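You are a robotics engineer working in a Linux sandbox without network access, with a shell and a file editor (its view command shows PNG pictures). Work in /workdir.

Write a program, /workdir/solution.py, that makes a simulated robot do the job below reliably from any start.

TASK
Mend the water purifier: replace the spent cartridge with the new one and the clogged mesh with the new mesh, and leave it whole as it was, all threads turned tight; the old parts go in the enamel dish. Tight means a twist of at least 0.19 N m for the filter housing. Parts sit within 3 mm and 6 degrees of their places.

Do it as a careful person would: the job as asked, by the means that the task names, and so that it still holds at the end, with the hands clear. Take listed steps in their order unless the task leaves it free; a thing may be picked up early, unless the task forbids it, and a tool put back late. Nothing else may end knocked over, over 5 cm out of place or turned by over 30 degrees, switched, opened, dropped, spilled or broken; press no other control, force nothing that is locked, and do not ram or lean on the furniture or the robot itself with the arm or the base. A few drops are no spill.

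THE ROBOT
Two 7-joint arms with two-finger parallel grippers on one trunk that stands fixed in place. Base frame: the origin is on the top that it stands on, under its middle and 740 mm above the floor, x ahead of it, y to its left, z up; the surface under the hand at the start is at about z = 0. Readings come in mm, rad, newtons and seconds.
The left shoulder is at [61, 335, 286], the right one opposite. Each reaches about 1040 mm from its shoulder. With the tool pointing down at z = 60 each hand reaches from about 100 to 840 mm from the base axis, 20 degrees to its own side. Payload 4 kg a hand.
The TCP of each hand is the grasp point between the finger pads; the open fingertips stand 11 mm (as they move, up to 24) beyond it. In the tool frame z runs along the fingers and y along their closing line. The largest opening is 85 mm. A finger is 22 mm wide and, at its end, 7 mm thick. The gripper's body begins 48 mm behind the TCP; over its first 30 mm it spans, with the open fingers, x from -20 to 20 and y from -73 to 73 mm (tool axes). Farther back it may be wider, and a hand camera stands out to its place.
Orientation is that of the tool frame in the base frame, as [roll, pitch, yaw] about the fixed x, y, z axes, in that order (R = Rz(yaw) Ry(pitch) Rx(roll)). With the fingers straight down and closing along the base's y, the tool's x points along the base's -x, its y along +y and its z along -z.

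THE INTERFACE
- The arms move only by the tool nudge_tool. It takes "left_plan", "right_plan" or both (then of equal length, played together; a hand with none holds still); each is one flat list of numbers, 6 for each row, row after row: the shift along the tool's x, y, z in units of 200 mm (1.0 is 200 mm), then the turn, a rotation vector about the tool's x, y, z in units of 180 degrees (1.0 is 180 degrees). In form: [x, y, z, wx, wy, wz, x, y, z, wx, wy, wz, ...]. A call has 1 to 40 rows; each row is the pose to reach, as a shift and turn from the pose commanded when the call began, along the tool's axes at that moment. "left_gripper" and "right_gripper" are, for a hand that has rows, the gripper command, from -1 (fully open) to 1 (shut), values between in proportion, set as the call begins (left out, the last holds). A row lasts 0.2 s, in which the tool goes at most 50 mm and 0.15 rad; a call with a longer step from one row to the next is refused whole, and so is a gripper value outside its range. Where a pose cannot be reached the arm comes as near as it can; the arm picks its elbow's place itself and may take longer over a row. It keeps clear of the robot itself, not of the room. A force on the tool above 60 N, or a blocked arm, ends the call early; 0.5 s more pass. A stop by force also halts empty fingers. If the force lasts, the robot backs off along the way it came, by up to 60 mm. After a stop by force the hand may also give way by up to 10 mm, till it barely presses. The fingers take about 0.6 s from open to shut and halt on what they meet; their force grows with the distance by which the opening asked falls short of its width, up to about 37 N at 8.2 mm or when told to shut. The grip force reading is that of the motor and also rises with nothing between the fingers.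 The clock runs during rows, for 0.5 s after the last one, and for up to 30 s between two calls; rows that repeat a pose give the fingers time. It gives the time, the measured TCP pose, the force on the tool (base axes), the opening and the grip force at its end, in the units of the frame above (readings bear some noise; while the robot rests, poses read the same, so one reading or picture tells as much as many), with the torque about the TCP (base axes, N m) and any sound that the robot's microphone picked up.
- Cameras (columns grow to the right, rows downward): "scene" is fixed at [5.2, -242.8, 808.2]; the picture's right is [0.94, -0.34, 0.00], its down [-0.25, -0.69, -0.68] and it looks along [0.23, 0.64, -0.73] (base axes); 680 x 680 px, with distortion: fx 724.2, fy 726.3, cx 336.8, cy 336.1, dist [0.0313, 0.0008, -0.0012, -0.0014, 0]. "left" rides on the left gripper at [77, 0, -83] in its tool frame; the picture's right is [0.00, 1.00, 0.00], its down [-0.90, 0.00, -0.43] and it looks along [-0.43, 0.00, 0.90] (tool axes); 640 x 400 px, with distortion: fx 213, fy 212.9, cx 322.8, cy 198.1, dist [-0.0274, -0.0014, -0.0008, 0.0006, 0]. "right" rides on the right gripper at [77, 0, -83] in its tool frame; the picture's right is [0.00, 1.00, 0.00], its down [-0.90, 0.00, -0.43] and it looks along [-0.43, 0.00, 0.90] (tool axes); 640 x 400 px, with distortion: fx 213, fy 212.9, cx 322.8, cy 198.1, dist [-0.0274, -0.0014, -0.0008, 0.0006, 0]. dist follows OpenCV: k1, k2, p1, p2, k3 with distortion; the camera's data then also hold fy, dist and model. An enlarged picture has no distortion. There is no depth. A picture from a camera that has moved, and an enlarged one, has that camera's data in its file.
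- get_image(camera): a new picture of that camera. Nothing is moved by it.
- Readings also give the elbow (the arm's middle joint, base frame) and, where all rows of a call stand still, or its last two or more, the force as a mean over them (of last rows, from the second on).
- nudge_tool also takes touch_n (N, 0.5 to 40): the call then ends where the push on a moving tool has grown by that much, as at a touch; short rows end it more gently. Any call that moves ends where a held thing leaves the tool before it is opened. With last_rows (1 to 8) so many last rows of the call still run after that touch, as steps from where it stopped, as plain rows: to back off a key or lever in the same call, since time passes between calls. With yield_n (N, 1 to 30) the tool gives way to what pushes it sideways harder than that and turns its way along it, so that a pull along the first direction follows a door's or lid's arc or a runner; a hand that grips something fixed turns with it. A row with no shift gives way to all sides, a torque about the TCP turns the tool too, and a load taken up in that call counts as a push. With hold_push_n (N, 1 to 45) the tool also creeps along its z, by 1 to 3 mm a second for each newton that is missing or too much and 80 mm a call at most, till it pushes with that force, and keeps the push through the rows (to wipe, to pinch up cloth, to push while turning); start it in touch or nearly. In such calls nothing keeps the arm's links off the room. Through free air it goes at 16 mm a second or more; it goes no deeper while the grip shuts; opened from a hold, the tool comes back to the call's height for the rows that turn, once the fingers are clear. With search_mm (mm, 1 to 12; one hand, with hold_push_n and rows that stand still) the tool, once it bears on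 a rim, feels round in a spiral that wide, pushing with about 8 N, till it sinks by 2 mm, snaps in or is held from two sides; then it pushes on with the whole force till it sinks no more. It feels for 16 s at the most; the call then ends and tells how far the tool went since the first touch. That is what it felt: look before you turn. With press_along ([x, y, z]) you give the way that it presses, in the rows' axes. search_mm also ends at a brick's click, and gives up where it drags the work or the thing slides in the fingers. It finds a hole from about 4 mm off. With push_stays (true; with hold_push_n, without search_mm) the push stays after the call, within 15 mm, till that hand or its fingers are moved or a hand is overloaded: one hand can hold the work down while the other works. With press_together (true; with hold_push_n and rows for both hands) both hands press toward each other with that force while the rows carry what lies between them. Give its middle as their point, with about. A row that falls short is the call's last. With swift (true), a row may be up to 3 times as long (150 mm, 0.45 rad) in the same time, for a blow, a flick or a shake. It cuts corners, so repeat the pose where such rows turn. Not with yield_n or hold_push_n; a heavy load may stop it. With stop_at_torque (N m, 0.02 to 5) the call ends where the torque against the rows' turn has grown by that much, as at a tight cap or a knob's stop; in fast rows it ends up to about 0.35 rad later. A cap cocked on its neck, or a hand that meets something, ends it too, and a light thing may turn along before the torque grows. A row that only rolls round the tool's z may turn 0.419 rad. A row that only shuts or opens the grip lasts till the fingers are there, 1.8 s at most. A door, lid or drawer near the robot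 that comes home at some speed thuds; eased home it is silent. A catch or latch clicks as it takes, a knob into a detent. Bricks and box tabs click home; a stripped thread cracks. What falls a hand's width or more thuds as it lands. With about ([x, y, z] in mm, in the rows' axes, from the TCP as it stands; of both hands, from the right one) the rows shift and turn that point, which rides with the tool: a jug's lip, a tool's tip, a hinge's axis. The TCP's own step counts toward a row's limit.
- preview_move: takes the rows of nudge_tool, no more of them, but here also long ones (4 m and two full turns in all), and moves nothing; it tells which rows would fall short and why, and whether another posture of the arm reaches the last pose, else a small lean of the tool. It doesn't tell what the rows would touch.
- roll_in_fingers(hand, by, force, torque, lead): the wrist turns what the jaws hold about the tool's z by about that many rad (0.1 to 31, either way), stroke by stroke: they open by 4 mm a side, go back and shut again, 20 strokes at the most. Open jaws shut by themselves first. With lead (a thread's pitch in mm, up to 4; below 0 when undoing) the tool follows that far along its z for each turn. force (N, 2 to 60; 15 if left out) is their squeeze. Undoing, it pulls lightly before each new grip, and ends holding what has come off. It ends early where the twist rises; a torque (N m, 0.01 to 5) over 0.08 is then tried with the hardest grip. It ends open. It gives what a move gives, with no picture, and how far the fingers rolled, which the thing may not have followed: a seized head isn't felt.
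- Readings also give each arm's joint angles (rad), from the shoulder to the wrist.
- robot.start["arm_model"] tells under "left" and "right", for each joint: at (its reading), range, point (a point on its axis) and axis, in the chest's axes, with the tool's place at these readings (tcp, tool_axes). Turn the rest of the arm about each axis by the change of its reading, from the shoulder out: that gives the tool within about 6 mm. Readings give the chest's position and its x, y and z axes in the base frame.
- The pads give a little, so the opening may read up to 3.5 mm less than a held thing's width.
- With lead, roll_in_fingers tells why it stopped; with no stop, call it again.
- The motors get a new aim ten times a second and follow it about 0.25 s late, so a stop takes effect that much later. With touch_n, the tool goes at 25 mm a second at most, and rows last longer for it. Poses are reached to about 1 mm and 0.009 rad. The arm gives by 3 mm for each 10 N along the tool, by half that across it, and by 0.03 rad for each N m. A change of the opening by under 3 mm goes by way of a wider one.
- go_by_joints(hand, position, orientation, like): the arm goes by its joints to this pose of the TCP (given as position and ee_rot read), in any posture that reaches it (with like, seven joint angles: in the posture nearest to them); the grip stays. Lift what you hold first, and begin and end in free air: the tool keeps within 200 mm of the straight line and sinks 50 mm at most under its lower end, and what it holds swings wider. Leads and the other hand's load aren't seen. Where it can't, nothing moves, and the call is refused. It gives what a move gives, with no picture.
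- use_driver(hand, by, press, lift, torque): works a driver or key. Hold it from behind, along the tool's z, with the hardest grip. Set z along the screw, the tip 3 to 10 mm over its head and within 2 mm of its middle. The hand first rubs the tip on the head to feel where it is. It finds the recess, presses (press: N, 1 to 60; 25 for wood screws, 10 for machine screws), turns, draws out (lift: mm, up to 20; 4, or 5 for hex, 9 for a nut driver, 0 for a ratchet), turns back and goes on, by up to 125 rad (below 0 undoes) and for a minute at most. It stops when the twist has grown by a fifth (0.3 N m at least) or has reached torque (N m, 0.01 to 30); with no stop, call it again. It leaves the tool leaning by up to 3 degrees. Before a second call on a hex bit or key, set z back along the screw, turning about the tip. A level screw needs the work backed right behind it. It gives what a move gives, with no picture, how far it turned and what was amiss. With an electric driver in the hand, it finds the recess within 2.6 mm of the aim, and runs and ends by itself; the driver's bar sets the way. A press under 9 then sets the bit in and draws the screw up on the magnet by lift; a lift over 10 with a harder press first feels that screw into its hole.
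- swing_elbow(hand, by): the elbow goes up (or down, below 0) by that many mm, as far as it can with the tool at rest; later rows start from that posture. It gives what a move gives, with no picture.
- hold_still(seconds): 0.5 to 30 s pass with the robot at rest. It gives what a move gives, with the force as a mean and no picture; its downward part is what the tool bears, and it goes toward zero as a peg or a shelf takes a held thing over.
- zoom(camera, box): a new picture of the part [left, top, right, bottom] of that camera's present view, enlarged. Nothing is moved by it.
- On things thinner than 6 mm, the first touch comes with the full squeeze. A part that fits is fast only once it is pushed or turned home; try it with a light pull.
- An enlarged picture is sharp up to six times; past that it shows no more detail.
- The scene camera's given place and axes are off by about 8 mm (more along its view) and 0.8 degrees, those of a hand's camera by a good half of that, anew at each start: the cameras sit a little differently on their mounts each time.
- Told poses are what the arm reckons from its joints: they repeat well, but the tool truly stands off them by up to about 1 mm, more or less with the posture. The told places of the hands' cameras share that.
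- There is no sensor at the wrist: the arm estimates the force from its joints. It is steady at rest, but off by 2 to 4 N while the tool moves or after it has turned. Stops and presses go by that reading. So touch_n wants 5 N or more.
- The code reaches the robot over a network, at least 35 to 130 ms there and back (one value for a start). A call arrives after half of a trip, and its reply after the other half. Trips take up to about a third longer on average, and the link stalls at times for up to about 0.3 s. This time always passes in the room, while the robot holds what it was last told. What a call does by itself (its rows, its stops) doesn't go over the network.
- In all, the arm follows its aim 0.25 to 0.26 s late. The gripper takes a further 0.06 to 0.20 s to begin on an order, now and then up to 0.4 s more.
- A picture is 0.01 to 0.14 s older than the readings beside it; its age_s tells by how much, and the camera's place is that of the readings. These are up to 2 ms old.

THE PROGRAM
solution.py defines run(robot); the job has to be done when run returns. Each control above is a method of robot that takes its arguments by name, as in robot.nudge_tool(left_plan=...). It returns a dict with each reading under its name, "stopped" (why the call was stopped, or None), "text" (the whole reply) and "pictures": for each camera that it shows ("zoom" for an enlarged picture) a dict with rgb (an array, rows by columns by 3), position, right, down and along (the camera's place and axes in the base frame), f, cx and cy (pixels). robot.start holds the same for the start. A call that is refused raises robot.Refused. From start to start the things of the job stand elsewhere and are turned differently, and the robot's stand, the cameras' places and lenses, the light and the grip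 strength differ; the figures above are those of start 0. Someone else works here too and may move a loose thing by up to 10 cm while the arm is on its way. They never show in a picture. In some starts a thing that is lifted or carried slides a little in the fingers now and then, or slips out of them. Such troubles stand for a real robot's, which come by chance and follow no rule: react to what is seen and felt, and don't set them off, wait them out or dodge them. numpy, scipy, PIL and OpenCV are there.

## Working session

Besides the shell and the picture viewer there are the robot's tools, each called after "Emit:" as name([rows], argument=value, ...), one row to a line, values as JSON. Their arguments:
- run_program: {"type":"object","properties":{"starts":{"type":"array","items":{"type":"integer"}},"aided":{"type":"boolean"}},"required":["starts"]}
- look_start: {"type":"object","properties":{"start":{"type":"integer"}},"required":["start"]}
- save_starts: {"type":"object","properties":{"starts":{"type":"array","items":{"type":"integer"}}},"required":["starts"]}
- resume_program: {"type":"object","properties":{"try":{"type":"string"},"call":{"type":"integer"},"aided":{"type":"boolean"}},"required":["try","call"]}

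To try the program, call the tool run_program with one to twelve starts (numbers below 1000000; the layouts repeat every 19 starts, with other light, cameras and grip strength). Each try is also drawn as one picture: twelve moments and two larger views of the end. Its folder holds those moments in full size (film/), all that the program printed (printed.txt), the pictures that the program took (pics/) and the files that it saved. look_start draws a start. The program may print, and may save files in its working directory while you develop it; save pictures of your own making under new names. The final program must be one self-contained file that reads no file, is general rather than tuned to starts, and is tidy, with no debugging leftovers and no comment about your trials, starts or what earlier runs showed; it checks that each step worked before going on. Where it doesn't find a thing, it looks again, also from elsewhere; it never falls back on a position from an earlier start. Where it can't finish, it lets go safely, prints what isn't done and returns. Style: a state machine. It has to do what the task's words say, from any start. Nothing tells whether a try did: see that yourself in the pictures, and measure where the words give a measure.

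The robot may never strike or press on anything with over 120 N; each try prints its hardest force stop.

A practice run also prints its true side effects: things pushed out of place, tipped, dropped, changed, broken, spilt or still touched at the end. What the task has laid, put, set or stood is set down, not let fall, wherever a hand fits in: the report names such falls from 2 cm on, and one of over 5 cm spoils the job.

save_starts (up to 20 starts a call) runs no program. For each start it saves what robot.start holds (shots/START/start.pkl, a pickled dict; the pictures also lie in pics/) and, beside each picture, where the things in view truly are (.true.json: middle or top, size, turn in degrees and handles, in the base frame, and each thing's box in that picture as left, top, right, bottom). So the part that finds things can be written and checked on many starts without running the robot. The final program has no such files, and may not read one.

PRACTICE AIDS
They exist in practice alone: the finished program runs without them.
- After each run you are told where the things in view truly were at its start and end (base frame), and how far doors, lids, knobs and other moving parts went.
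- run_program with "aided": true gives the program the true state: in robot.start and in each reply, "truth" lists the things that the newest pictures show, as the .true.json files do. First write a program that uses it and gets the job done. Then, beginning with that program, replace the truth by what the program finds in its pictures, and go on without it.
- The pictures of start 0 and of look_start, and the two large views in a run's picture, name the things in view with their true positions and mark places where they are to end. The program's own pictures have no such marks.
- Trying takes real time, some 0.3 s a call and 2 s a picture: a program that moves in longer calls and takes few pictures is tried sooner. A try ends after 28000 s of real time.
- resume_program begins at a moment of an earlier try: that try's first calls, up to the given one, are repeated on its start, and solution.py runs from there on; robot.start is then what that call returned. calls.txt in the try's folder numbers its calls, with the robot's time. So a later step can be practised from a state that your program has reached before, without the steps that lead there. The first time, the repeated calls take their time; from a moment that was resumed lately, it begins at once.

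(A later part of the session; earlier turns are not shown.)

View /workdir/runs/027_start153/film.png

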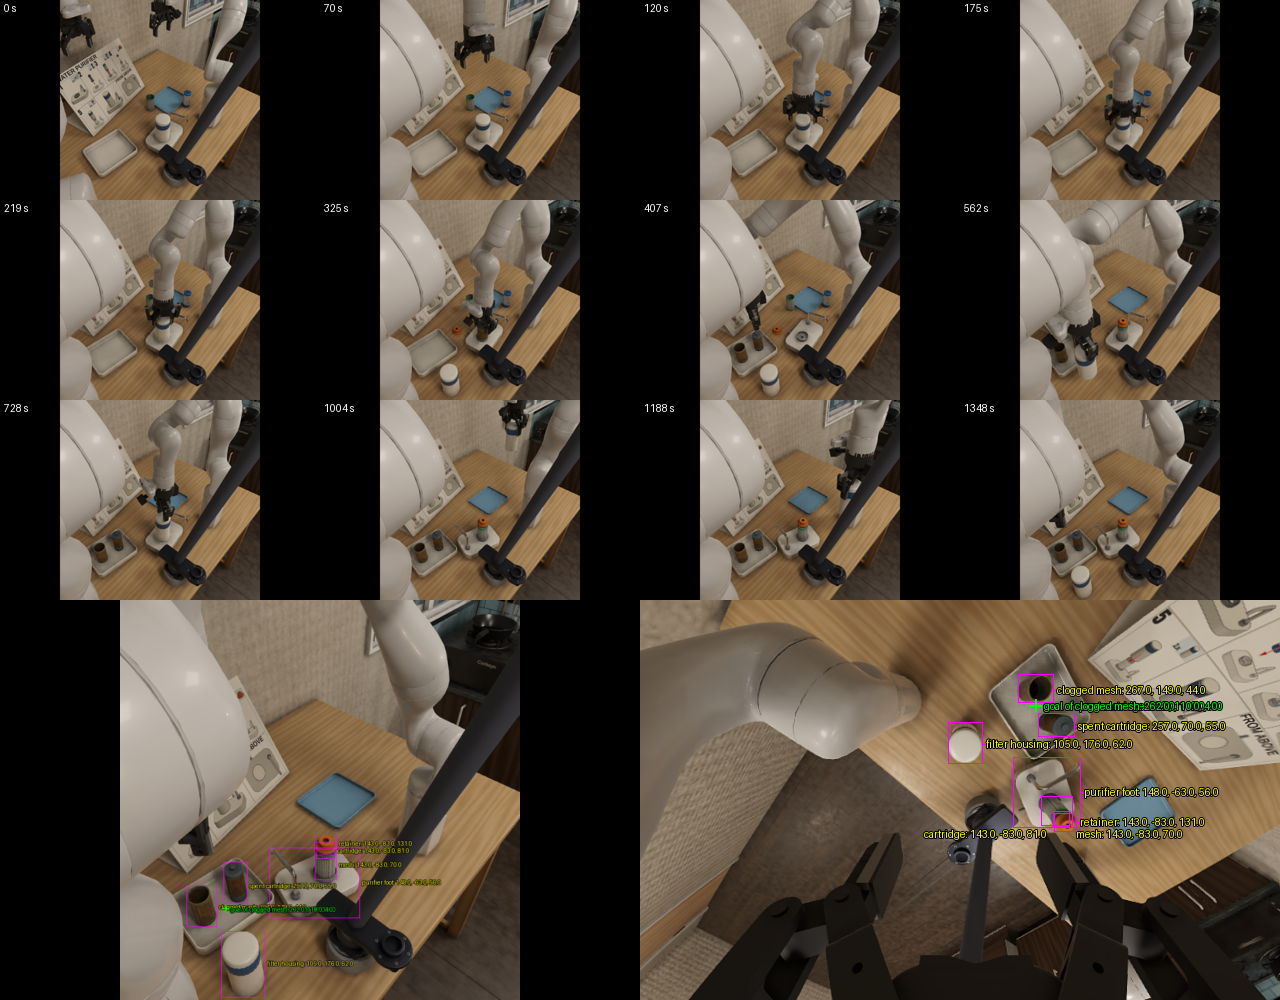

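```bash
cd /workdir; awk '$1>=555 && $1<=1010' runs/027_start153/log.txt | grep -v "refresh" | cut -c1-230 | head -220
```

```text
  555   #339 nudge {plan:3} [89.1,152.8,102.1] h1.374 l-0.005 F[0.4,0.1,-0.0] Tz0.01 w77.5 g0 q3 -0.24 
  557   #340 nudge {plan:4} [89.1,152.3,132.8] h1.374 l-0.000 F[0.9,0.8,-0.4] Tz-0.06 w77.5 g0 q3 -0.25 
  557 !! SLIDE filter housing 31
  558   #341 nudge {plan:1,gripper:1.0} [89.0,152.3,132.9] h1.375 l-0.000 F[0.4,0.9,0.0] Tz0.08 w59.7 g39 q3 -0.25 
  562   #342 nudge {plan:13} [89.2,152.7,257.5] h1.375 l-0.000 F[0.7,0.1,-0.5] Tz-0.03 w59.7 g40 q3 -0.26 
  562 == CARRY filter housing (after call 342, real 1081s cpu 115s 302MB)
  562 !! SKIP look
  562 PLAN deliver finalTrue tilt0.00 cost0.0 [142.29,-81.62,138.82,1.37,0.00]
  564   #344 nudge {plan:9} [130.9,-135.6,258.3] h1.375 l0.005 F[0.5,2.7,0.0] Tz-0.09 w59.3 g39 q3 -0.18 
  564 s224 fit_hold v093 q0.25 d[-5.0,1.5,-4.8] filter housing [131.1,-140.5,163.3] ax[-0.005,-0.016,1.000] err[-8.2,-45.5,24.3] tilt47
  564 s225 fit_hold v093 q0.25 d[-5.0,1.5,-4.8] filter housing [131.1,-140.5,163.3] ax[-0.005,-0.016,1.000] err[-8.2,-45.5,24.3] tilt47
  564 s226 fit_hold v093 q0.21 d[-5.8,1.7,-19.2] filter housing [131.2,-141.2,159.7] ax[-0.004,-0.019,1.000] err[-8.0,-46.4,20.7] tilt47
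  564 s227 fit_hold v093 q0.20 d[21.6,1.1,7.4] filter housing [135.9,-114.3,114.9] ax[-0.015,-0.083,0.996] err[-4.0,-23.5,-24.3] tilt47
  564 s228 fit_hold v093 q0.26 d[1.3,0.1,-10.6] filter housing [131.1,-134.0,187.0] ax[0.013,0.042,0.999] err[-7.1,-35.4,48.0] tilt47
  564 s229 fit_hold v093 q0.25 d[-17.1,0.3,-4.5] filter housing [121.6,-183.1,174.6] ax[0.094,0.455,0.885] err[-11.6,-58.9,28.5] tilt47
  564 s230 fit_hold v093 q0.09 d[-5.4,0.3,-5.6] filter housing [123.7,-172.0,153.6] ax[0.082,0.386,0.919] err[-10.3,-52.1,9.5] tilt47
  564 s231 fit_hold v093 q0.28 d[17.9,-0.4,8.6] filter housing [126.2,-155.2,114.2] ax[0.057,0.267,0.962] err[-9.2,-42.7,-27.2] tilt47
  564 s232 fit_hold v093 q0.31 d[-10.5,0.2,-16.3] filter housing [123.4,-173.0,201.4] ax[0.102,0.486,0.868] err[-9.2,-46.9,54.2] tilt47
  564 s233 fit_hold v093 q0.29 d[27.8,2.2,-12.4] filter housing [143.9,-80.7,185.7] ax[-0.111,-0.526,0.843] err[-2.0,-17.3,36.9] tilt47
  564 s234 fit_hold v093 q0.45 d[46.5,0.1,5.5] filter housing [146.4,-57.0,157.1] ax[-0.124,-0.665,0.737] err[-0.3,-2.2,1.8] tilt47
  564 s235 fit_hold v093 q0.50 d[54.7,0.0,-11.1] filter housing [146.7,-54.9,157.5] ax[-0.126,-0.686,0.717] err[-0.1,-1.4,1.0] tilt47
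  564 s236 fit_hold v093 q0.29 d[22.3,2.0,4.4] filter housing [143.7,-80.1,186.0] ax[-0.111,-0.528,0.842] err[-2.2,-16.8,37.2] tilt47
  564 s237 fit_hold v093 q0.10 d[-1.7,-0.4,-2.4] filter housing [117.9,-198.1,184.8] ax[0.128,0.629,0.767] err[-13.1,-63.1,31.3] tilt47
  564 s238 fit_hold v093 q0.19 d[10.0,-0.0,-8.5] filter housing [120.7,-185.6,163.8] ax[0.125,0.608,0.784] err[-10.5,-51.9,11.5] tilt47
  564 s239 fit_hold v093 q0.24 d[11.3,0.4,-1.8] filter housing [120.5,-188.9,139.8] ax[0.119,0.579,0.806] err[-11.2,-57.0,-11.2] tilt47
  564 s240 fit_hold v093 q0.24 d[-0.5,0.0,0.6] filter housing [118.1,-199.2,199.7] ax[0.132,0.644,0.753] err[-12.8,-63.3,45.4] tilt47
  564 s241 fit_hold v093 q0.39 d[-7.2,0.4,2.2] filter housing [142.8,-76.4,175.8] ax[-0.119,-0.635,0.763] err[-3.6,-19.7,22.1] tilt47
  564 s242 fit_hold v093 q0.70 d[14.3,0.4,17.6] filter housing [148.0,-50.6,159.8] ax[-0.137,-0.724,0.676] err[0.5,0.5,0.7] tilt47
  564 s243 fit_hold v093 q0.70 d[25.8,0.4,3.7] filter housing [147.9,-50.6,159.8] ax[-0.137,-0.724,0.676] err[0.5,0.5,0.7] tilt47
  564 s244 fit_hold v093 q0.37 d[-12.8,2.1,7.0] filter housing [144.2,-77.9,186.6] ax[-0.117,-0.596,0.794] err[-2.1,-18.9,34.8] tilt47
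  564 s245 fit_hold v093 q0.70 d[-0.0,-0.1,0.0] filter housing [147.9,-50.6,159.8] ax[-0.136,-0.724,0.676] err[0.5,0.5,0.7] tilt47
  564 s247 measure_purifier v095 q0.68 d[0.3,0.5,0.0] purifier [142.8,-80.4,0.0] yaw-80.7 err[1.5,1.2,0.0] tilt0 yaw-81 | retainer err[0.8,1.6,0.0] tilt0(old)
  564 !! SETBACK the retainer is not where it was
  564 == RECOVER filter housing (after call 347, real 1101s cpu 118s 302MB)
  569   #348 hold_ {seconds:1} [131.0,-135.2,258.1] h1.377 l0.006 F[0.8,2.5,-0.7] Tz-0.01 w59.3 g39 q3 -0.18 
  571   #349 nudge {plan:4} [131.4,-135.8,279.0] h1.375 l-0.000 F[0.6,0.8,0.2] Tz-0.17 w59.3 g39 q3 -0.18 
  571 == SURVEY filter housing (after call 349, real 1107s cpu 118s 302MB)
  574   #351 nudge {plan:11} [119.1,-128.8,269.6] h2.586 l0.003 F[2.4,-2.5,0.4] Tz0.28 w59.3 g39 q3 -0.05 
  578   #354 nudge {plan:15} [255.7,-121.4,269.3] h0.817 l0.004 F[-0.1,1.0,-1.2] Tz-0.1 w59.3 g40 q3 0.06 
  580   #357 nudge {plan:8} [180.4,34.1,270.0] h-0.045 l0.002 F[0.2,1.1,-0.5] Tz-0.08 w59.3 g40 q3 -0.01 
  580 s248 SEARCH 3 views to v098 q[0.59,0.28] 7s retainer [142.0,-80.5,121.0] ax[0.000,0.000,1.000] err[-1.0,0.5,-1.0] tilt0
  580 s254 SEARCH 3 views to v098 q[0.45,0.33] 11s purifier [143.8,-79.5,-0.0] yaw-81.9 err[2.1,2.1,0.0] tilt0 yaw-81
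  600   #360 nudge {plan:8} [279.5,-120.5,351.6] h0.756 l-0.002 F[-0.1,0.9,0.0] Tz-0.05 w59.3 g40 q3 0.11 
  604   #363 nudge {plan:16} [244.2,-229.6,349.6] h-1.105 l-0.007 F[0.7,1.6,0.0] Tz0.03 w59.3 g40 q3 0.08 
  607   #366 nudge {plan:11} [285.5,139.5,351.7] h-0.979 l0.005 F[0.4,0.0,-0.2] Tz-0.09 w59.3 g40 q3 -0.10 
  611   #369 nudge {plan:13} [319.1,120.2,349.8] h0.550 l-0.000 F[-0.2,2.2,-0.9] Tz-0.05 w59.3 g39 q3 -0.41 
  616   #372 nudge {plan:21} [242.1,76.1,350.3] h3.053 l0.002 F[1.5,-2.8,-0.2] Tz0.17 w59.3 g40 q3 -1.07 
  619   #373 go_by {} [241.9,76.3,349.8] h3.049 l0.002 F[2.2,-2.5,-1.0] Tz0.04 w59.3 g39 q3 -0.04 
  621   #376 nudge {plan:7} [231.4,-134.9,350.5] h2.754 l-0.004 F[2.2,-2.0,-0.3] Tz0.1 w59.3 g39 q3 0.04 
  621 s255 SEARCH 9 views to v104 q[0.28,0.26] 15s purifier [-18.8,609.2,0.0] yaw-86.1 err[-161.9,690.4,0.0] tilt0 yaw-81
  638   #379 nudge {plan:8} [360.1,-331.3,350.4] h1.995 l-0.000 F[1.0,0.8,-0.5] Tz0.08 w59.3 g40 q3 0.46 
  640   #380 go_by {} [360.2,-330.2,349.9] h1.997 l-0.000 F[0.3,-0.8,-0.1] Tz0.17 w59.3 g39 q3 0.19 
  642   #383 nudge {plan:5} [287.9,-454.9,349.5] h1.505 l-0.003 F[1.0,0.1,-0.7] Tz0.02 w59.3 g39 q3 0.41 
  646   #386 nudge {plan:14} [490.3,-36.3,348.7] h2.599 l-0.004 F[2.0,-2.4,-0.4] Tz0.15 w59.3 g39 q3 -0.02 
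  649   #389 nudge {plan:11} [246.8,230.0,289.9] h-3.033 l0.004 F[2.1,-4.0,-1.4] Tz0.31 w59.3 g40 q3 -0.19 
  653   #392 nudge {plan:17} [245.3,229.4,291.0] h1.181 l0.005 F[1.0,1.9,-0.1] Tz-0.14 w59.3 g40 q3 0.26 
  657   #393 nudge {plan:16} [245.9,229.5,290.4] h-0.749 l-0.003 F[0.1,1.3,0.5] Tz0.02 w59.3 g39 q3 0.65 
  659   #394 go_by {} [246.0,229.6,290.7] h-0.750 l-0.000 F[0.4,0.7,-1.0] Tz-0.1 w59.3 g39 q3 0.01 
  664   #397 nudge {plan:17} [-4.8,-140.7,348.4] h-0.100 l0.004 F[-0.1,1.4,-1.0] Tz-0.12 w59.3 g39 q3 -0.42 
  664 s256 SEARCH 15 views to v110 q[0.54,0.48] 28s purifier [142.4,-80.5,0.0] yaw-81.1 err[0.9,1.2,0.0] tilt0 yaw-81
  664 == CARRY filter housing (after call 398, real 1297s cpu 179s 417MB)
  664 s257 fit_hold v111 q0.72 d[-2.1,-0.9,1.1] filter housing [81.0,-148.7,247.6] ax[-0.721,0.066,0.690] err[0.3,-0.6,-0.6] tilt47
  664 PLAN deliver finalTrue tilt0.00 cost0.5 [154.72,-86.02,170.91,5.89,0.81]
  695   #401 nudge {plan:15} [139.2,-197.0,331.5] h0.671 l0.229 F[-0.6,1.4,0.6] Tz-0.11 w59.3 g40 q3 0.31 
  698   #402 nudge {plan:14} [155.2,-86.1,291.0] h-0.394 l0.806 F[-1.4,0.8,0.2] Tz0.08 w59.3 g39 q3 0.64 
  701   #403 go_by {} [154.6,-86.7,289.7] h-0.392 l0.815 F[-0.2,1.2,-1.0] Tz0.13 w59.3 g40 q3 0.01 
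  701 s258 fit_hold v112 q0.73 d[0.9,-0.2,-1.2] filter housing [143.2,-80.7,159.0] ax[0.001,-0.010,1.000] err[1.3,0.6,1.0] tilt0
  701 s259 measure_purifier v114 q0.65 d[0.5,0.3,0.0] purifier [142.8,-80.1,0.0] yaw-81.3 err[1.3,1.5,0.0] tilt0 yaw-81 | new mesh err[-0.2,0.9,-0.0] tilt0
  701 == SET_DOWN filter housing (after call 406, real 1336s cpu 179s 417MB)
  703   #407 nudge {plan:3} [154.6,-86.6,290.2] h-0.391 l0.819 F[-0.3,1.6,-0.9] Tz0.13 w59.3 g39 q3 0.01 
  704   #408 nudge {plan:3} [153.9,-85.3,288.1] h-0.392 l0.806 F[-0.2,0.8,-0.9] Tz0.02 w59.3 g39 q3 0.01 
  706   #409 nudge {plan:7,touch_n:7} [153.5,-85.0,269.6] h-0.392 l0.806 F[0.4,-0.6,0.4] Tz0.21 w59.3 g39 q3 0.01 
  706 s260 fit_hold v115 q0.73 d[-0.2,0.0,0.3] filter housing [142.7,-80.0,138.5] ax[-0.005,-0.002,1.000] err[0.5,-0.2,0.5] tilt1
  707   #412 nudge {plan:3} [154.5,-85.9,265.5] h-0.400 l0.813 F[-0.4,-0.6,0.2] Tz-0.02 w59.3 g39 q3 0.01 
  709   #413 nudge {plan:3} [153.7,-84.9,266.3] h-0.393 l0.813 F[-0.3,-0.5,-0.6] Tz-0.1 w59.3 g39 q3 0.01 
  710   #414 nudge {plan:3} [154.2,-85.4,265.7] h-0.392 l0.808 F[0.2,0.1,-0.3] Tz0.02 w59.3 g40 q3 0.01 
  718   #415 nudge {plan:40,touch_n:7} [154.0,-85.2,171.6] h-0.393 l0.803 F[-0.7,1.1,-1.2] Tz0.11 w59.3 g39 q3 -0.01 
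  718 s261 fit_hold v117 q0.67 d[-0.0,-0.1,-0.4] filter housing [143.7,-80.1,40.9] ax[-0.010,-0.002,1.000] err[1.1,0.8,0.9] tilt1
  720   #417 nudge {plan:1,gripper:-0.81} [154.1,-85.1,171.7] h-0.391 l0.803 F[-0.9,1.3,-0.9] Tz0.02 w77.5 g0 q3 -0.01 
  721   #418 nudge {plan:4} [154.0,-85.9,215.5] h-0.391 l0.812 F[-0.3,1.0,0.8] Tz-0.03 w77.5 g0 q3 -0.01 
  721 s262 measure v118 q0.75 d[0.8,-0.8,-0.8] filter housing [143.9,-81.0,40.1] ax[0.000,0.000,1.000] err[0.9,0.0,1.1] tilt0
  721 == FETCH retainer (after call 419, real 1358s cpu 180s 417MB)
  721 PLAN grip h12 dinf lean0.0 cost4.2 [141.95,-80.54,150.60,1.18,0.00]
  726   #421 nudge {plan:17} [141.7,-79.7,188.7] h1.177 l0.004 F[1.3,-0.7,1.6] Tz0.18 w77.5 g0 q3 -0.38 
  727   #422 nudge {plan:1,gripper:-0.06} [141.8,-79.8,188.6] h1.177 l0.002 F[1.3,-0.7,1.3] Tz0.23 w45.6 g0 q3 -0.38 
  727 s265 measure v120 q0.00 d[0.0,0.0,0.0] retainer [142.0,-80.5,121.0] ax[0.000,0.000,1.000] err[-1.0,0.5,-1.0] tilt0(old)
  727 s266 measure v120 q0.00 d[0.0,0.0,0.0] retainer [142.0,-80.5,121.0] ax[0.000,0.000,1.000] err[-1.0,0.5,-1.0] tilt0(old)
  727 !! SETBACK the retainer is not where it was
  727 == RECOVER retainer (after call 424, real 1364s cpu 181s 417MB)
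  729   #425 hold_ {seconds:1} [141.8,-79.8,188.6] h1.177 l0.002 F[1.3,-0.6,1.4] Tz0.17 w45.6 g0 q3 -0.38 
  731   #426 nudge {plan:1,gripper:-0.36} [141.8,-79.8,188.6] h1.177 l0.002 F[1.2,-0.6,1.0] Tz0.15 w57.8 g0 q3 -0.38 
  732   #427 nudge {plan:3} [142.2,-80.3,208.7] h1.177 l0.002 F[0.3,0.3,0.9] Tz-0.03 w57.8 g0 q3 -0.38 
  732 == SURVEY retainer (after call 427, real 1367s cpu 181s 417MB)
  735   #429 nudge {plan:12} [118.4,-128.4,269.5] h2.592 l0.005 F[2.9,-2.7,-1.3] Tz0.12 w57.8 g0 q3 -0.28 
  739   #432 nudge {plan:15} [255.3,-121.4,269.7] h0.815 l-0.000 F[0.5,0.0,0.6] Tz-0.03 w57.8 g0 q3 -0.19 
  741   #435 nudge {plan:8} [178.2,33.1,270.4] h-0.044 l0.002 F[0.0,0.8,1.0] Tz-0.11 w57.8 g0 q3 -0.31 
  741 s267 SEARCH 3 views to v123 q[0.37,0.16] 8s retainer [370.8,147.8,21.1] ax[-0.816,0.231,-0.531] err[220.4,230.9,-114.7] tilt0(old)
  752   #438 nudge {plan:8} [281.0,-120.5,350.3] h0.761 l-0.009 F[0.6,0.6,0.0] Tz-0.19 w57.8 g0 q3 -0.18 
  756   #441 nudge {plan:16} [244.0,-228.9,350.5] h-1.098 l-0.005 F[0.1,-0.4,1.0] Tz-0.11 w57.8 g0 q3 -0.12 
  759   #444 nudge {plan:11} [287.1,138.5,349.2] h-0.981 l0.002 F[0.8,0.4,0.7] Tz-0.05 w57.8 g0 q3 -0.37 
  762   #447 nudge {plan:13} [319.7,120.6,350.1] h0.546 l-0.003 F[-0.7,0.3,0.6] Tz-0.02 w57.8 g0 q3 -0.69 
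  765   #448 go_by {} [319.0,120.9,350.5] h0.551 l-0.002 F[0.5,0.7,-0.8] Tz-0.11 w57.8 g0 q3 -0.01 
  770   #451 nudge {plan:21} [241.5,76.2,349.5] h3.049 l0.002 F[2.7,-3.4,-0.4] Tz0.24 w57.8 g0 q3 -0.59 
  772   #452 go_by {} [241.6,75.9,350.4] h3.049 l-0.002 F[2.4,-3.3,-0.1] Tz0.24 w57.8 g0 q3 -0.06 
  774   #455 nudge {plan:7} [231.7,-134.8,349.2] h2.754 l0.002 F[3.4,-3.1,-0.4] Tz0.17 w57.8 g0 q3 0.03 
  774 s273 SEARCH 9 views to v129 q[0.38,0.17] 26s retainer [122.1,313.3,21.1] ax[0.847,-0.035,-0.531] err[-13.3,394.0,-114.7] tilt0(old)
  774 == UNSCREW filter housing (after call 456, real 1443s cpu 216s 417MB)
  802   #457 nudge {plan:1,gripper:-0.81} [231.7,-134.3,349.1] h2.754 l0.002 F[3.1,-4.3,-0.6] Tz0.04 w77.5 g0 q3 0.03 
  805   #459 nudge {plan:15} [187.9,-102.6,278.7] h0.962 l0.003 F[1.1,-0.4,0.6] Tz0.1 w77.5 g0 q3 -0.24 
  809   #460 nudge {plan:14} [143.0,-80.8,213.3] h-0.700 l-0.000 F[1.7,0.3,1.4] Tz0.1 w77.5 g0 q3 -0.40 
  809 s278 measure_purifier v131 q0.72 d[-0.2,-0.1,0.0] purifier [143.0,-81.1,-0.0] yaw-80.9 err[1.7,0.5,-0.0] tilt0 yaw-81 | filter housing err[0.0,-0.1,0.0] tilt0
  811   #463 nudge {plan:3} [143.0,-80.8,213.3] h-0.699 l-0.000 F[1.3,-0.1,1.0] Tz0.0 w77.5 g0 q3 -0.40 
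  813   #464 nudge {plan:7,touch_n:7} [142.4,-81.5,192.5] h-0.699 l-0.000 F[-1.1,1.1,-0.9] Tz0.14 w77.5 g0 q3 -0.40 
  817   #466 nudge {plan:14,touch_n:7} [142.7,-81.3,141.1] h-0.698 l0.002 F[0.2,-0.2,0.3] Tz-0.03 w77.5 g0 q3 -0.31 
  818   #467 nudge {plan:3} [143.8,-80.7,139.3] h-0.700 l-0.000 F[0.1,-1.4,0.4] Tz-0.03 w77.5 g0 q3 -0.30 
  819   #468 nudge {plan:1,gripper:1.0} [143.1,-81.6,139.6] h-0.702 l-0.000 F[-2.4,-2.5,1.4] Tz-0.13 w59.7 g40 q3 -0.30 
  820   #469 nudge {plan:1} [143.0,-81.6,139.5] h-0.702 l-0.002 F[-3.6,-3.7,9.0] Tz-0.13 w59.7 g39 q3 -0.30 
  823   #470 nudge {plan:13} [145.3,-78.8,138.8] h0.776 l-0.004 F[0.1,-0.9,7.4] Tz-0.85 w60.0 g40 q3 -0.62 
  824   #471 nudge {plan:1} [145.4,-79.1,138.8] h0.785 l-0.000 F[-2.0,-3.2,-0.1] Tz-0.6 w60.0 g40 q3 -0.62 
  826   #472 nudge {plan:6} [145.7,-78.7,152.7] h0.808 l-0.005 F[0.5,-1.3,-2.2] Tz-0.22 w60.0 g40 q3 -0.64 
  826 s283 unscrew v133 q0.42 d[-0.2,-5.1,9.6] purifier [143.4,-85.9,9.6] yaw-89.2 err[-17.9,-26.9,9.6] tilt0 yaw0
  829   #474 nudge {plan:11,touch_n:7} [144.6,-79.0,138.6] h0.810 l0.002 F[-1.0,0.5,1.0] Tz0.17 w60.0 g40 q3 -0.62 {'stopped': "stopped in row 10 (right hand): touch"}
  829 !! SETBACK the thread still holds
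  829 == RECOVER filter housing (after call 474, real 1500s cpu 218s 417MB)
  830   #475 hold_ {seconds:1} [144.6,-79.0,138.6] h0.808 l0.002 F[-1.3,0.8,1.0] Tz0.18 w60.0 g40 q3 -0.62 
  831   #476 nudge {plan:1,gripper:-0.69} [144.7,-79.0,138.6] h0.808 l0.002 F[-0.1,0.7,1.3] Tz0.15 w71.8 g0 q3 -0.62 
  833   #477 nudge {plan:5} [144.2,-79.0,208.3] h0.810 l0.002 F[-1.1,1.6,0.8] Tz0.0 w71.8 g0 q3 -0.67 
  833 == UNSCREW filter housing (after call 477, real 1505s cpu 218s 417MB)
  834   #478 nudge {plan:1,gripper:-0.81} [144.2,-79.0,208.3] h0.810 l0.002 F[-1.0,1.7,0.1] Tz0.05 w77.1 g0 q3 -0.67 
  837   #480 nudge {plan:13} [144.4,-81.2,212.9] h-0.707 l-0.000 F[-1.6,2.0,0.3] Tz-0.05 w77.1 g0 q3 -0.58 
  839   #481 go_by {} [144.1,-81.1,212.9] h-0.705 l-0.000 F[-1.0,2.1,0.3] Tz0.06 w77.1 g0 q3 -0.14 
  839 s288 measure_purifier v135 q0.61 d[-0.1,-0.1,0.0] purifier [144.6,-79.6,0.0] yaw-80.7 err[-13.7,-21.0,-0.0] tilt0 yaw0 | filter housing err[0.6,0.4,-0.0] tilt0
  841   #484 nudge {plan:3} [143.9,-79.3,212.7] h-0.698 l0.002 F[-0.7,1.0,0.8] Tz0.16 w77.1 g0 q3 -0.14 
  843   #485 nudge {plan:7,touch_n:7} [144.9,-79.7,193.5] h-0.707 l0.000 F[-0.1,0.0,0.5] Tz-0.03 w77.1 g0 q3 -0.15 
  847   #487 nudge {plan:14,touch_n:7} [144.5,-79.3,140.9] h-0.698 l-0.000 F[0.2,1.3,0.2] Tz0.18 w77.1 g0 q3 -0.15 
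  848   #488 nudge {plan:3} [145.2,-80.1,139.1] h-0.707 l0.000 F[0.6,0.8,0.7] Tz0.17 w77.1 g0 q3 -0.15 
  850   #489 nudge {plan:3} [144.7,-79.7,138.8] h-0.707 l0.000 F[0.2,0.8,0.3] Tz0.03 w77.1 g0 q3 -0.15 
  851   #490 nudge {plan:1,gripper:1.0} [144.5,-79.8,139.0] h-0.700 l-0.000 F[-0.2,1.0,0.7] Tz0.1 w60.4 g40 q3 -0.15 
  852   #491 nudge {plan:1} [144.5,-79.8,139.0] h-0.700 l-0.000 F[-0.7,-0.5,9.2] Tz0.13 w60.4 g40 q3 -0.15 
  855   #492 nudge {plan:13} [144.1,-80.2,137.1] h0.778 l0.000 F[0.0,-1.8,4.8] Tz-0.58 w60.0 g39 q3 -0.45 
  856   #493 nudge {plan:1} [144.0,-80.0,137.1] h0.785 l-0.000 F[2.5,0.2,0.7] Tz-0.03 w60.0 g39 q3 -0.45 
  858   #494 nudge {plan:6} [143.7,-80.2,150.9] h0.813 l-0.002 F[-0.8,0.3,-1.6] Tz-0.21 w60.0 g39 q3 -0.47 
  858 s293 unscrew v137 q0.33 d[1.7,4.3,0.3] purifier [146.5,-75.5,0.3] yaw-106.3 err[-4.7,-32.4,0.3] tilt0 yaw71
  861   #496 nudge {plan:11} [143.5,-80.1,256.0] h0.813 l-0.000 F[0.1,-0.1,-1.3] Tz-0.11 w60.0 g39 q3 -0.47 
  861 == CARRY filter housing (after call 496, real 1541s cpu 219s 417MB)
  861 s294 fit_hold v138 q0.78 d[-0.2,0.9,-0.8] filter housing [144.7,-80.4,158.7] ax[0.003,0.004,1.000] err[-0.2,-0.2,0.7] tilt0
  861 PLAN deliver finalFalse tilt0.00 cost4.0 [305.32,-97.74,97.30,0.79,-0.00]
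  863   #499 nudge {plan:5} [266.4,-137.3,255.4] h0.782 l-0.005 F[0.2,0.5,0.0] Tz0.09 w60.0 g39 q3 -0.23 
  863 s295 fit_hold v139 q0.75 d[0.1,-0.4,0.6] filter housing [268.1,-137.3,157.5] ax[-0.005,0.001,1.000] err[0.7,0.7,0.5] tilt0
  863 == SURVEY filter housing (after call 501, real 1547s cpu 220s 417MB)
  867   #503 nudge {plan:15} [121.8,-128.9,271.0] h2.569 l-0.005 F[3.3,-3.0,-1.4] Tz0.07 w60.0 g39 q3 -0.35 
  871   #506 nudge {plan:15} [253.3,-143.4,269.9] h0.768 l-0.002 F[-0.9,0.7,-1.9] Tz-0.04 w60.0 g39 q3 -0.29 
  874   #509 nudge {plan:8} [180.1,11.8,271.0] h-0.063 l0.008 F[-0.7,-0.2,-0.7] Tz-0.06 w60.0 g39 q3 -0.28 
  874 s299 SEARCH 3 views to v143 q[0.50,0.20] 8s purifier [-57.7,141.2,0.0] yaw-127.8 err[-216.0,186.8,0.0] tilt0 yaw71
  874 == CARRY filter housing (after call 510, real 1572s cpu 228s 417MB)
  874 s305 fit_hold v144 q0.69 d[0.5,-0.6,-0.4] filter housing [180.5,12.1,173.5] ax[0.015,-0.009,1.000] err[0.4,-0.5,0.5] tilt1
  874 PLAN deliver finalFalse tilt0.00 cost4.0 [104.25,139.30,97.48,1.57,-0.01]
  885   #513 nudge {plan:14} [104.7,83.5,254.9] h1.564 l-0.005 F[1.1,-1.5,-0.4] Tz0.15 w60.0 g39 q3 -0.62 
  888   #514 go_by {} [104.3,83.1,255.8] h1.571 l-0.003 F[0.5,-1.4,-2.3] Tz-0.07 w60.0 g39 q3 -0.05 
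  888 s306 fit_hold v145 q0.75 d[-1.2,0.3,0.0] filter housing [104.5,83.3,158.3] ax[0.003,-0.002,1.000] err[-0.3,0.2,1.3] tilt0
  888 == SURVEY filter housing (after call 516, real 1591s cpu 229s 417MB)
  892   #518 nudge {plan:13} [102.7,-145.6,261.5] h1.744 l-0.010 F[1.6,-2.4,-0.9] Tz0.11 w60.0 g39 q3 0.05 
  895   #519 nudge {plan:12} [-5.1,-120.8,268.3] h-3.116 l-0.000 F[2.9,-5.1,-0.7] Tz0.19 w60.0 g39 q3 -0.08 
  899   #522 nudge {plan:10} [-47.1,-148.4,270.4] h2.110 l0.002 F[1.5,-0.6,-0.7] Tz0.19 w60.0 g39 q3 -0.32 
  904   #525 nudge {plan:16} [40.8,159.9,269.8] h1.611 l-0.003 F[1.1,-1.1,-1.8] Tz0.06 w60.0 g39 q3 0.68 
  906   #526 go_by {} [40.6,159.7,270.7] h1.609 l-0.002 F[1.0,-0.4,-0.2] Tz-0.02 w60.0 g39 q3 -0.03 
  906 #528 preview SHORT {'right hand would fall short': 'row 7, 8, 9, 10, 11, 12, 13, 14, 15 (row 7: the arm would meet the other arm; short by 7.0 mm and 0.052 rad; another posture of the arm reaches the last pose)'}
  910   #530 nudge {plan:13} [143.0,-99.4,261.7] h1.016 l-0.000 F[1.1,-0.8,-1.6] Tz0.03 w60.0 g39 q3 0.07 
  913   #531 nudge {plan:13} [-109.9,245.0,268.4] h0.557 l0.002 F[0.3,0.5,-1.1] Tz0.0 w60.0 g39 q3 -0.09 
  913 s311 SEARCH 4 views to v150 q[0.36,0.23] 9s purifier [142.5,-83.5,0.0] yaw70.9 err[-1.4,-0.8,0.0] tilt0 yaw71
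  913 s316 SEARCH 4 views to v150 q[0.36,0.23] 9s purifier [142.5,-83.5,0.0] yaw70.9 err[-1.4,-0.8,0.0] tilt0 yaw71
  913 s317 SEARCH 4 views to v150 q[0.55,0.08] 8s retainer [263.4,75.3,25.1] ax[0.588,-0.610,-0.531] err[125.7,152.8,-110.7] tilt0
  913 #533 preview SHORT {'right hand would fall short': 'row 1, 2, 3, 4, 5, 6, 7, 8, 9 (row 1: the arm would meet the other arm; short by 5.0 mm and 0.0 rad; another posture of the arm reaches the last pose)'}
  944   #535 nudge {plan:13} [144.0,-99.2,262.7] h-0.241 l-0.000 F[-0.5,0.6,-0.8] Tz-0.03 w60.0 g39 q3 0.10 
  947   #536 nudge {plan:12} [281.7,-119.5,351.4] h0.763 l-0.002 F[-1.2,0.7,-0.3] Tz-0.01 w60.0 g39 q3 0.55 
  949   #537 go_by {} [281.1,-120.0,350.2] h0.763 l-0.002 F[-0.3,0.3,-0.4] Tz0.07 w60.0 g39 q3 0.20 
  953   #540 nudge {plan:16} [244.1,-229.3,349.2] h-1.101 l0.007 F[-0.4,-0.6,-0.5] Tz0.06 w60.0 g39 q3 0.14 
  956   #543 nudge {plan:11} [286.6,138.3,349.2] h-0.979 l-0.004 F[0.6,-0.4,-1.6] Tz0.06 w60.0 g39 q3 -0.05 
  960   #546 nudge {plan:13} [319.4,120.9,350.4] h0.546 l-0.004 F[-1.3,0.3,0.0] Tz-0.05 w60.0 g39 q3 -0.36 
  965   #549 nudge {plan:21} [242.3,75.9,350.0] h3.051 l-0.002 F[2.1,-3.6,-1.9] Tz0.22 w60.0 g38 q3 -0.99 
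  968   #550 go_by {} [241.3,75.8,349.8] h3.051 l0.002 F[0.7,-4.8,-0.6] Tz0.16 w60.0 g40 q3 -0.07 
  970   #553 nudge {plan:7} [231.4,-134.7,348.5] h2.749 l0.000 F[1.7,-2.5,-1.8] Tz0.14 w60.0 g38 q3 0.02 
  970 s318 SEARCH 10 views to v156 q[0.33,0.23] 14s purifier [697.0,-360.6,0.0] yaw-90.7 err[551.3,-317.6,0.0] tilt0 yaw71
  970 s319 SEARCH 10 views to v156 q[0.39,0.16] 32s retainer [464.2,417.5,21.1] ax[-0.846,0.046,-0.531] err[313.6,500.9,-114.7] tilt0
 1002   #556 nudge {plan:8} [360.3,-329.4,349.3] h2.000 l-0.003 F[0.8,-0.9,-0.5] Tz0.13 w60.0 g39 q3 0.45 
 1004   #559 nudge {plan:5} [288.0,-454.7,350.5] h1.496 l-0.000 F[1.1,-0.9,-1.0] Tz0.12 w60.0 g38 q3 0.69 
 1007   #560 go_by {} [288.3,-454.6,350.0] h1.498 l0.003 F[-0.1,-0.8,-0.1] Tz0.21 w60.0 g38 q3 0.07 
```

```bash
cd /workdir; grep "==" runs/027_start151/log.txt | tail -6; awk '/== TIGHTEN/{p=1} p' runs/027_start151/log.txt | grep -v "refresh" | grep "stop_at\|gripper:-0.81\|plan:6" | cut -c1-200 | head -130
```

```text
  560 == SET_DOWN retainer (after call 321, real 1067s cpu 103s 307MB)
  573 == FETCH filter housing (after call 333, real 1088s cpu 104s 307MB)
  593 == CARRY filter housing (after call 347, real 1113s cpu 105s 307MB)
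  594 == SET_DOWN filter housing (after call 352, real 1128s cpu 109s 307MB)
  620 == TIGHTEN filter housing (after call 365, real 1170s cpu 110s 307MB)
  977 == INSPECT filter housing (after call 617, real 1606s cpu 112s 307MB)
  621   #366 nudge {plan:1,gripper:-0.81} [229.4,226.1,212.7] h1.178 l-0.007 F[-2.0,0.2,-1.6] Tz-0.16 w77.2 g0 q3 -0.16 
  644   #380 nudge {plan:30,stop_at_torque:0.6} [228.3,227.4,138.6] h2.000 l-0.001 F[-3.6,1.7,1.4] Tz0.4 w60.4 g40 q3 0.26 {'stopped': 'stopped in row 10 (right hand): the torque grew by the amount as
  645   #381 nudge {plan:1,gripper:-0.81} [228.3,227.4,138.6] h2.000 l-0.001 F[-3.7,1.2,0.8] Tz0.42 w77.2 g0 q3 0.26 
  655   #388 nudge {plan:1,gripper:-0.81} [227.7,226.0,137.9] h3.074 l0.002 F[-1.6,-1.3,2.8] Tz0.19 w77.2 g0 q3 -0.02 
  656   #389 nudge {plan:1,gripper:-0.81} [227.7,226.0,138.0] h3.074 l0.002 F[-1.4,-1.1,2.8] Tz0.15 w77.2 g0 q3 -0.02 
  668   #396 nudge {plan:30,stop_at_torque:0.6} [228.9,227.3,138.2] h1.752 l-0.001 F[-4.4,1.8,1.2] Tz0.64 w60.0 g40 q3 0.28 {'stopped': 'stopped in row 12 (right hand): the torque grew by the amount a
  669   #397 nudge {plan:1,gripper:-0.81} [228.9,227.3,138.2] h1.752 l-0.001 F[-5.1,1.2,0.8] Tz0.59 w77.2 g0 q3 0.28 
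  680   #405 nudge {plan:1,gripper:-0.81} [228.0,225.9,138.1] h3.079 l0.002 F[-3.7,-0.3,-0.3] Tz0.08 w77.2 g0 q3 -0.04 
  681   #406 nudge {plan:1,gripper:-0.81} [228.0,225.9,138.2] h3.079 l0.002 F[-3.8,-0.1,-0.2] Tz0.03 w77.2 g0 q3 -0.04 
  694   #413 nudge {plan:30,stop_at_torque:0.6} [230.4,227.3,136.7] h1.053 l-0.004 F[-2.9,3.5,2.8] Tz0.47 w59.6 g40 q3 0.44 {'stopped': 'stopped in row 17 (right hand): the torque grew by the amount a
  696   #414 nudge {plan:1,gripper:-0.81} [230.4,227.3,136.7] h1.053 l-0.004 F[-2.7,3.4,2.6] Tz0.42 w76.8 g0 q3 0.44 
  708   #422 nudge {plan:1,gripper:-0.81} [227.0,226.0,137.0] h3.082 l0.003 F[0.3,2.0,1.6] Tz-0.07 w76.8 g0 q3 -0.07 
  709   #423 nudge {plan:1,gripper:-0.81} [227.0,226.0,137.1] h3.082 l0.003 F[0.3,2.1,1.5] Tz-0.12 w76.8 g0 q3 -0.07 
  719   #430 nudge {plan:30,stop_at_torque:0.6} [228.5,227.1,136.4] h2.082 l0.003 F[-3.2,-1.6,0.5] Tz0.31 w60.4 g40 q3 0.16 {'stopped': 'stopped in row 9 (right hand): the torque grew by the amount as
  720   #431 nudge {plan:1,gripper:-0.81} [228.4,227.1,136.4] h2.082 l0.007 F[-4.0,-1.2,0.3] Tz0.36 w77.2 g0 q3 0.16 
  732   #439 nudge {plan:1,gripper:-0.81} [227.7,225.8,136.6] h3.081 l0.002 F[-2.1,0.1,2.0] Tz0.14 w76.8 g0 q3 -0.09 
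  732   #440 nudge {plan:1,gripper:-0.81} [227.7,225.8,136.6] h3.081 l0.002 F[-2.0,0.2,1.7] Tz0.12 w76.8 g0 q3 -0.09 
  740   #446 nudge {plan:1,gripper:-0.81} [227.9,225.3,136.0] h3.084 l0.002 F[-2.0,-0.9,1.2] Tz0.12 w77.2 g0 q3 -0.11 
  741   #447 nudge {plan:1,gripper:-0.81} [227.9,225.3,136.0] h3.084 l0.002 F[-2.3,-1.1,1.2] Tz0.1 w77.2 g0 q3 -0.11 
  753   #454 nudge {plan:30,stop_at_torque:0.6} [230.1,226.5,135.2] h1.080 l-0.000 F[-0.6,2.5,3.0] Tz0.54 w59.6 g40 q3 0.38 {'stopped': 'stopped in row 16 (right hand): the torque grew by the amount a
  755   #455 nudge {plan:1,gripper:-0.81} [230.2,226.5,135.2] h1.080 l-0.000 F[-0.4,2.3,2.8] Tz0.55 w76.8 g0 q3 0.38 
  768   #463 nudge {plan:1,gripper:-0.81} [228.0,225.3,134.6] h3.077 l-0.000 F[-1.3,0.6,-0.2] Tz-0.05 w77.2 g0 q3 -0.12 
  768   #464 nudge {plan:1,gripper:-0.81} [228.0,225.3,134.6] h3.077 l-0.000 F[-1.1,0.8,-0.3] Tz-0.05 w77.2 g0 q3 -0.12 
  778   #471 nudge {plan:30,stop_at_torque:0.6} [228.4,226.2,134.4] h2.428 l-0.003 F[-0.5,-1.3,2.9] Tz0.4 w60.4 g40 q3 0.04 {'stopped': 'stopped in row 7 (right hand): the torque grew by the amount as
  779   #472 nudge {plan:1,gripper:-0.81} [228.3,226.2,134.3] h2.428 l-0.003 F[-1.3,-1.7,2.7] Tz0.51 w77.2 g0 q3 0.04 
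  781   #473 nudge {plan:6} [228.1,226.4,137.6] h-3.054 l-0.002 F[1.2,-1.4,1.3] Tz0.25 w77.2 g0 q3 -0.15 
  788   #478 nudge {plan:1,gripper:-0.81} [227.4,225.3,134.5] h3.074 l-0.002 F[2.0,-0.4,2.7] Tz0.14 w76.8 g0 q3 -0.12 
  788   #479 nudge {plan:1,gripper:-0.81} [227.4,225.3,134.5] h3.074 l-0.002 F[1.9,-0.2,2.8] Tz0.14 w76.8 g0 q3 -0.12 
  798   #487 nudge {plan:1,gripper:-0.81} [227.5,225.1,135.5] h3.082 l-0.002 F[1.4,0.1,1.3] Tz0.3 w77.2 g0 q3 -0.13 
  799   #488 nudge {plan:1,gripper:-0.81} [227.5,225.1,135.5] h3.082 l-0.002 F[1.6,0.4,1.5] Tz0.27 w77.2 g0 q3 -0.13 
  811   #495 nudge {plan:30,stop_at_torque:0.6} [230.3,226.9,133.7] h1.208 l-0.002 F[-1.2,2.7,-0.4] Tz0.42 w60.0 g41 q3 0.32 {'stopped': 'stopped in row 15 (right hand): the torque grew by the amount 
  812   #496 nudge {plan:1,gripper:-0.81} [230.3,226.9,133.7] h1.208 l-0.002 F[-2.0,2.0,-0.9] Tz0.59 w77.2 g0 q3 0.32 
  823   #502 nudge {plan:1,gripper:-0.81} [228.0,225.1,134.4] h3.075 l-0.007 F[-1.4,-1.1,-0.1] Tz0.02 w77.2 g0 q3 -0.15 
  824   #503 nudge {plan:1,gripper:-0.81} [228.0,225.1,134.4] h3.075 l-0.007 F[-1.7,-0.9,-0.4] Tz0.02 w77.2 g0 q3 -0.15 
  834   #509 nudge {plan:30,stop_at_torque:0.6} [230.2,227.2,132.0] h1.414 l-0.005 F[-3.4,4.2,-0.1] Tz0.48 w60.0 g41 q3 0.24 {'stopped': 'stopped in row 14 (right hand): the torque grew by the amount 
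  835   #510 nudge {plan:1,gripper:-0.81} [230.2,227.2,132.0] h1.414 l-0.005 F[-3.7,3.9,-0.6] Tz0.49 w77.2 g0 q3 0.24 
  845   #516 nudge {plan:1,gripper:-0.81} [227.4,224.9,132.2] h3.084 l-0.003 F[-0.1,0.0,0.0] Tz-0.02 w77.2 g0 q3 -0.18 
  846   #517 nudge {plan:1,gripper:-0.81} [227.4,224.9,132.1] h3.084 l-0.003 F[0.1,0.3,-0.1] Tz-0.01 w77.2 g0 q3 -0.18 
  856   #523 nudge {plan:29,stop_at_torque:0.6} [229.5,226.9,131.8] h1.614 l0.004 F[-0.7,3.8,0.0] Tz0.45 w59.6 g41 q3 0.16 {'stopped': 'stopped in row 12 (right hand): the torque grew by the amount as
  857   #524 nudge {plan:1,gripper:-0.81} [229.3,226.9,131.8] h1.615 l0.003 F[-1.5,3.6,-0.3] Tz0.61 w76.8 g0 q3 0.16 
  869   #532 nudge {plan:1,gripper:-0.81} [228.0,224.8,132.4] h3.079 l-0.004 F[0.0,1.0,-0.1] Tz0.18 w76.8 g0 q3 -0.22 
  870   #533 nudge {plan:1,gripper:-0.81} [227.9,224.8,132.4] h3.079 l-0.004 F[-0.1,1.0,0.0] Tz0.11 w76.8 g0 q3 -0.22 
  882   #540 nudge {plan:17,stop_at_torque:0.6} [229.9,227.1,131.0] h1.513 l-0.007 F[-3.0,2.9,3.0] Tz0.5 w60.4 g41 q3 0.16 {'stopped': 'stopped in row 14 (right hand): the torque grew by the amount as
  883   #541 nudge {plan:1,gripper:-0.81} [229.9,227.1,131.0] h1.513 l-0.007 F[-2.8,2.6,2.4] Tz0.52 w77.2 g0 q3 0.16 
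  895   #549 nudge {plan:1,gripper:-0.81} [227.2,224.8,130.9] h3.079 l-0.002 F[-1.1,3.6,-0.6] Tz-0.12 w76.8 g0 q3 -0.25 
  896   #550 nudge {plan:1,gripper:-0.81} [227.1,224.9,130.9] h3.079 l-0.002 F[-1.2,3.4,-0.6] Tz-0.06 w76.8 g0 q3 -0.25 
  904   #557 nudge {plan:3,stop_at_torque:0.6} [228.2,224.9,130.1] h3.103 l-0.002 F[-0.7,-4.7,6.2] Tz0.09 w60.4 g41 q3 -0.26 
  906   #558 nudge {plan:1,gripper:-0.81} [228.2,224.8,130.0] h3.103 l-0.002 F[0.4,-0.7,0.8] Tz0.13 w77.2 g0 q3 -0.26 
  916   #566 nudge {plan:1,gripper:-0.81} [227.8,224.9,130.3] h3.084 l-0.003 F[1.2,0.1,-0.5] Tz0.27 w77.2 g0 q3 -0.26 
  916   #567 nudge {plan:1,gripper:-0.81} [227.8,224.8,130.4] h3.084 l-0.003 F[1.3,0.0,-0.7] Tz0.24 w77.2 g0 q3 -0.26 
  924   #573 nudge {plan:1,gripper:-0.81} [228.1,224.8,130.5] h3.077 l0.004 F[1.4,-1.4,0.5] Tz0.18 w77.2 g0 q3 -0.26 
  925   #574 nudge {plan:1,gripper:-0.81} [228.1,224.8,130.5] h3.077 l0.004 F[1.1,-1.3,0.4] Tz0.15 w77.2 g0 q3 -0.26 
  934   #581 nudge {plan:1,gripper:-0.81} [227.8,224.8,130.2] h3.084 l-0.006 F[-0.3,0.2,0.8] Tz0.25 w77.2 g0 q3 -0.28 
  934   #582 nudge {plan:1,gripper:-0.81} [227.8,224.8,130.2] h3.084 l-0.006 F[-0.6,0.5,0.8] Tz0.25 w77.2 g0 q3 -0.28 
  942   #588 nudge {plan:1,gripper:-0.81} [227.0,224.7,130.6] h3.089 l0.002 F[0.7,-0.1,1.6] Tz0.31 w77.2 g0 q3 -0.28 
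  943   #589 nudge {plan:1,gripper:-0.81} [227.0,224.7,130.6] h3.089 l0.002 F[0.9,-0.1,1.5] Tz0.28 w77.2 g0 q3 -0.28 
  953   #597 nudge {plan:1,gripper:-0.81} [226.1,225.2,130.1] h3.091 l-0.007 F[0.2,0.9,-1.1] Tz0.24 w77.2 g0 q3 -0.29 
  954   #598 nudge {plan:1,gripper:-0.81} [226.1,225.2,130.1] h3.091 l-0.007 F[0.0,0.9,-1.3] Tz0.22 w77.2 g0 q3 -0.29 
  964   #606 nudge {plan:1,gripper:-0.81} [228.0,225.2,129.6] h3.089 l-0.000 F[-0.3,3.2,0.7] Tz0.29 w76.8 g0 q3 -0.29 
  964   #607 nudge {plan:1,gripper:-0.81} [228.0,225.2,129.7] h3.089 l-0.000 F[-0.4,3.7,0.1] Tz0.25 w76.8 g0 q3 -0.29 
  975   #615 nudge {plan:1,gripper:-0.81} [228.2,226.0,129.3] h3.093 l-0.000 F[0.2,-0.6,0.1] Tz0.25 w77.2 g0 q3 -0.30 
```

```bash
cd /workdir; for r in runs/027_* runs/025_* runs/021_*; do awk -v r=$r '/== TIGHTEN/{a=$1} /== INSPECT/{b=$1} /== UNSCREW/{if(!c)c=$1} /== CARRY/{if(!d)d=$1} END{printf "%s %d %d; ", substr(r,6), d-c, b-a}' $r/log.txt; done
```

```text
027_start146 154 176; 027_start147 154 177; 027_start148 145 196; 027_start149 154 164; 027_start150 149 173; 027_start151 162 357; 027_start152 158 165; 027_start153 162 0; 025_start200 146 167; 025_start203 162 174; 025_start205 151 174; 025_start208 152 176; 021_start114 140 162; 021_start115 144 170; 021_start116 148 173; 021_start117 144 150; 021_start118 142 160; 021_start119 145 161; 021_start120 141 166; 021_start121 136 150; 021_start122 140 146; 021_start124 147 167; 021_start126 143 178; 021_start131 146 151; 
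```

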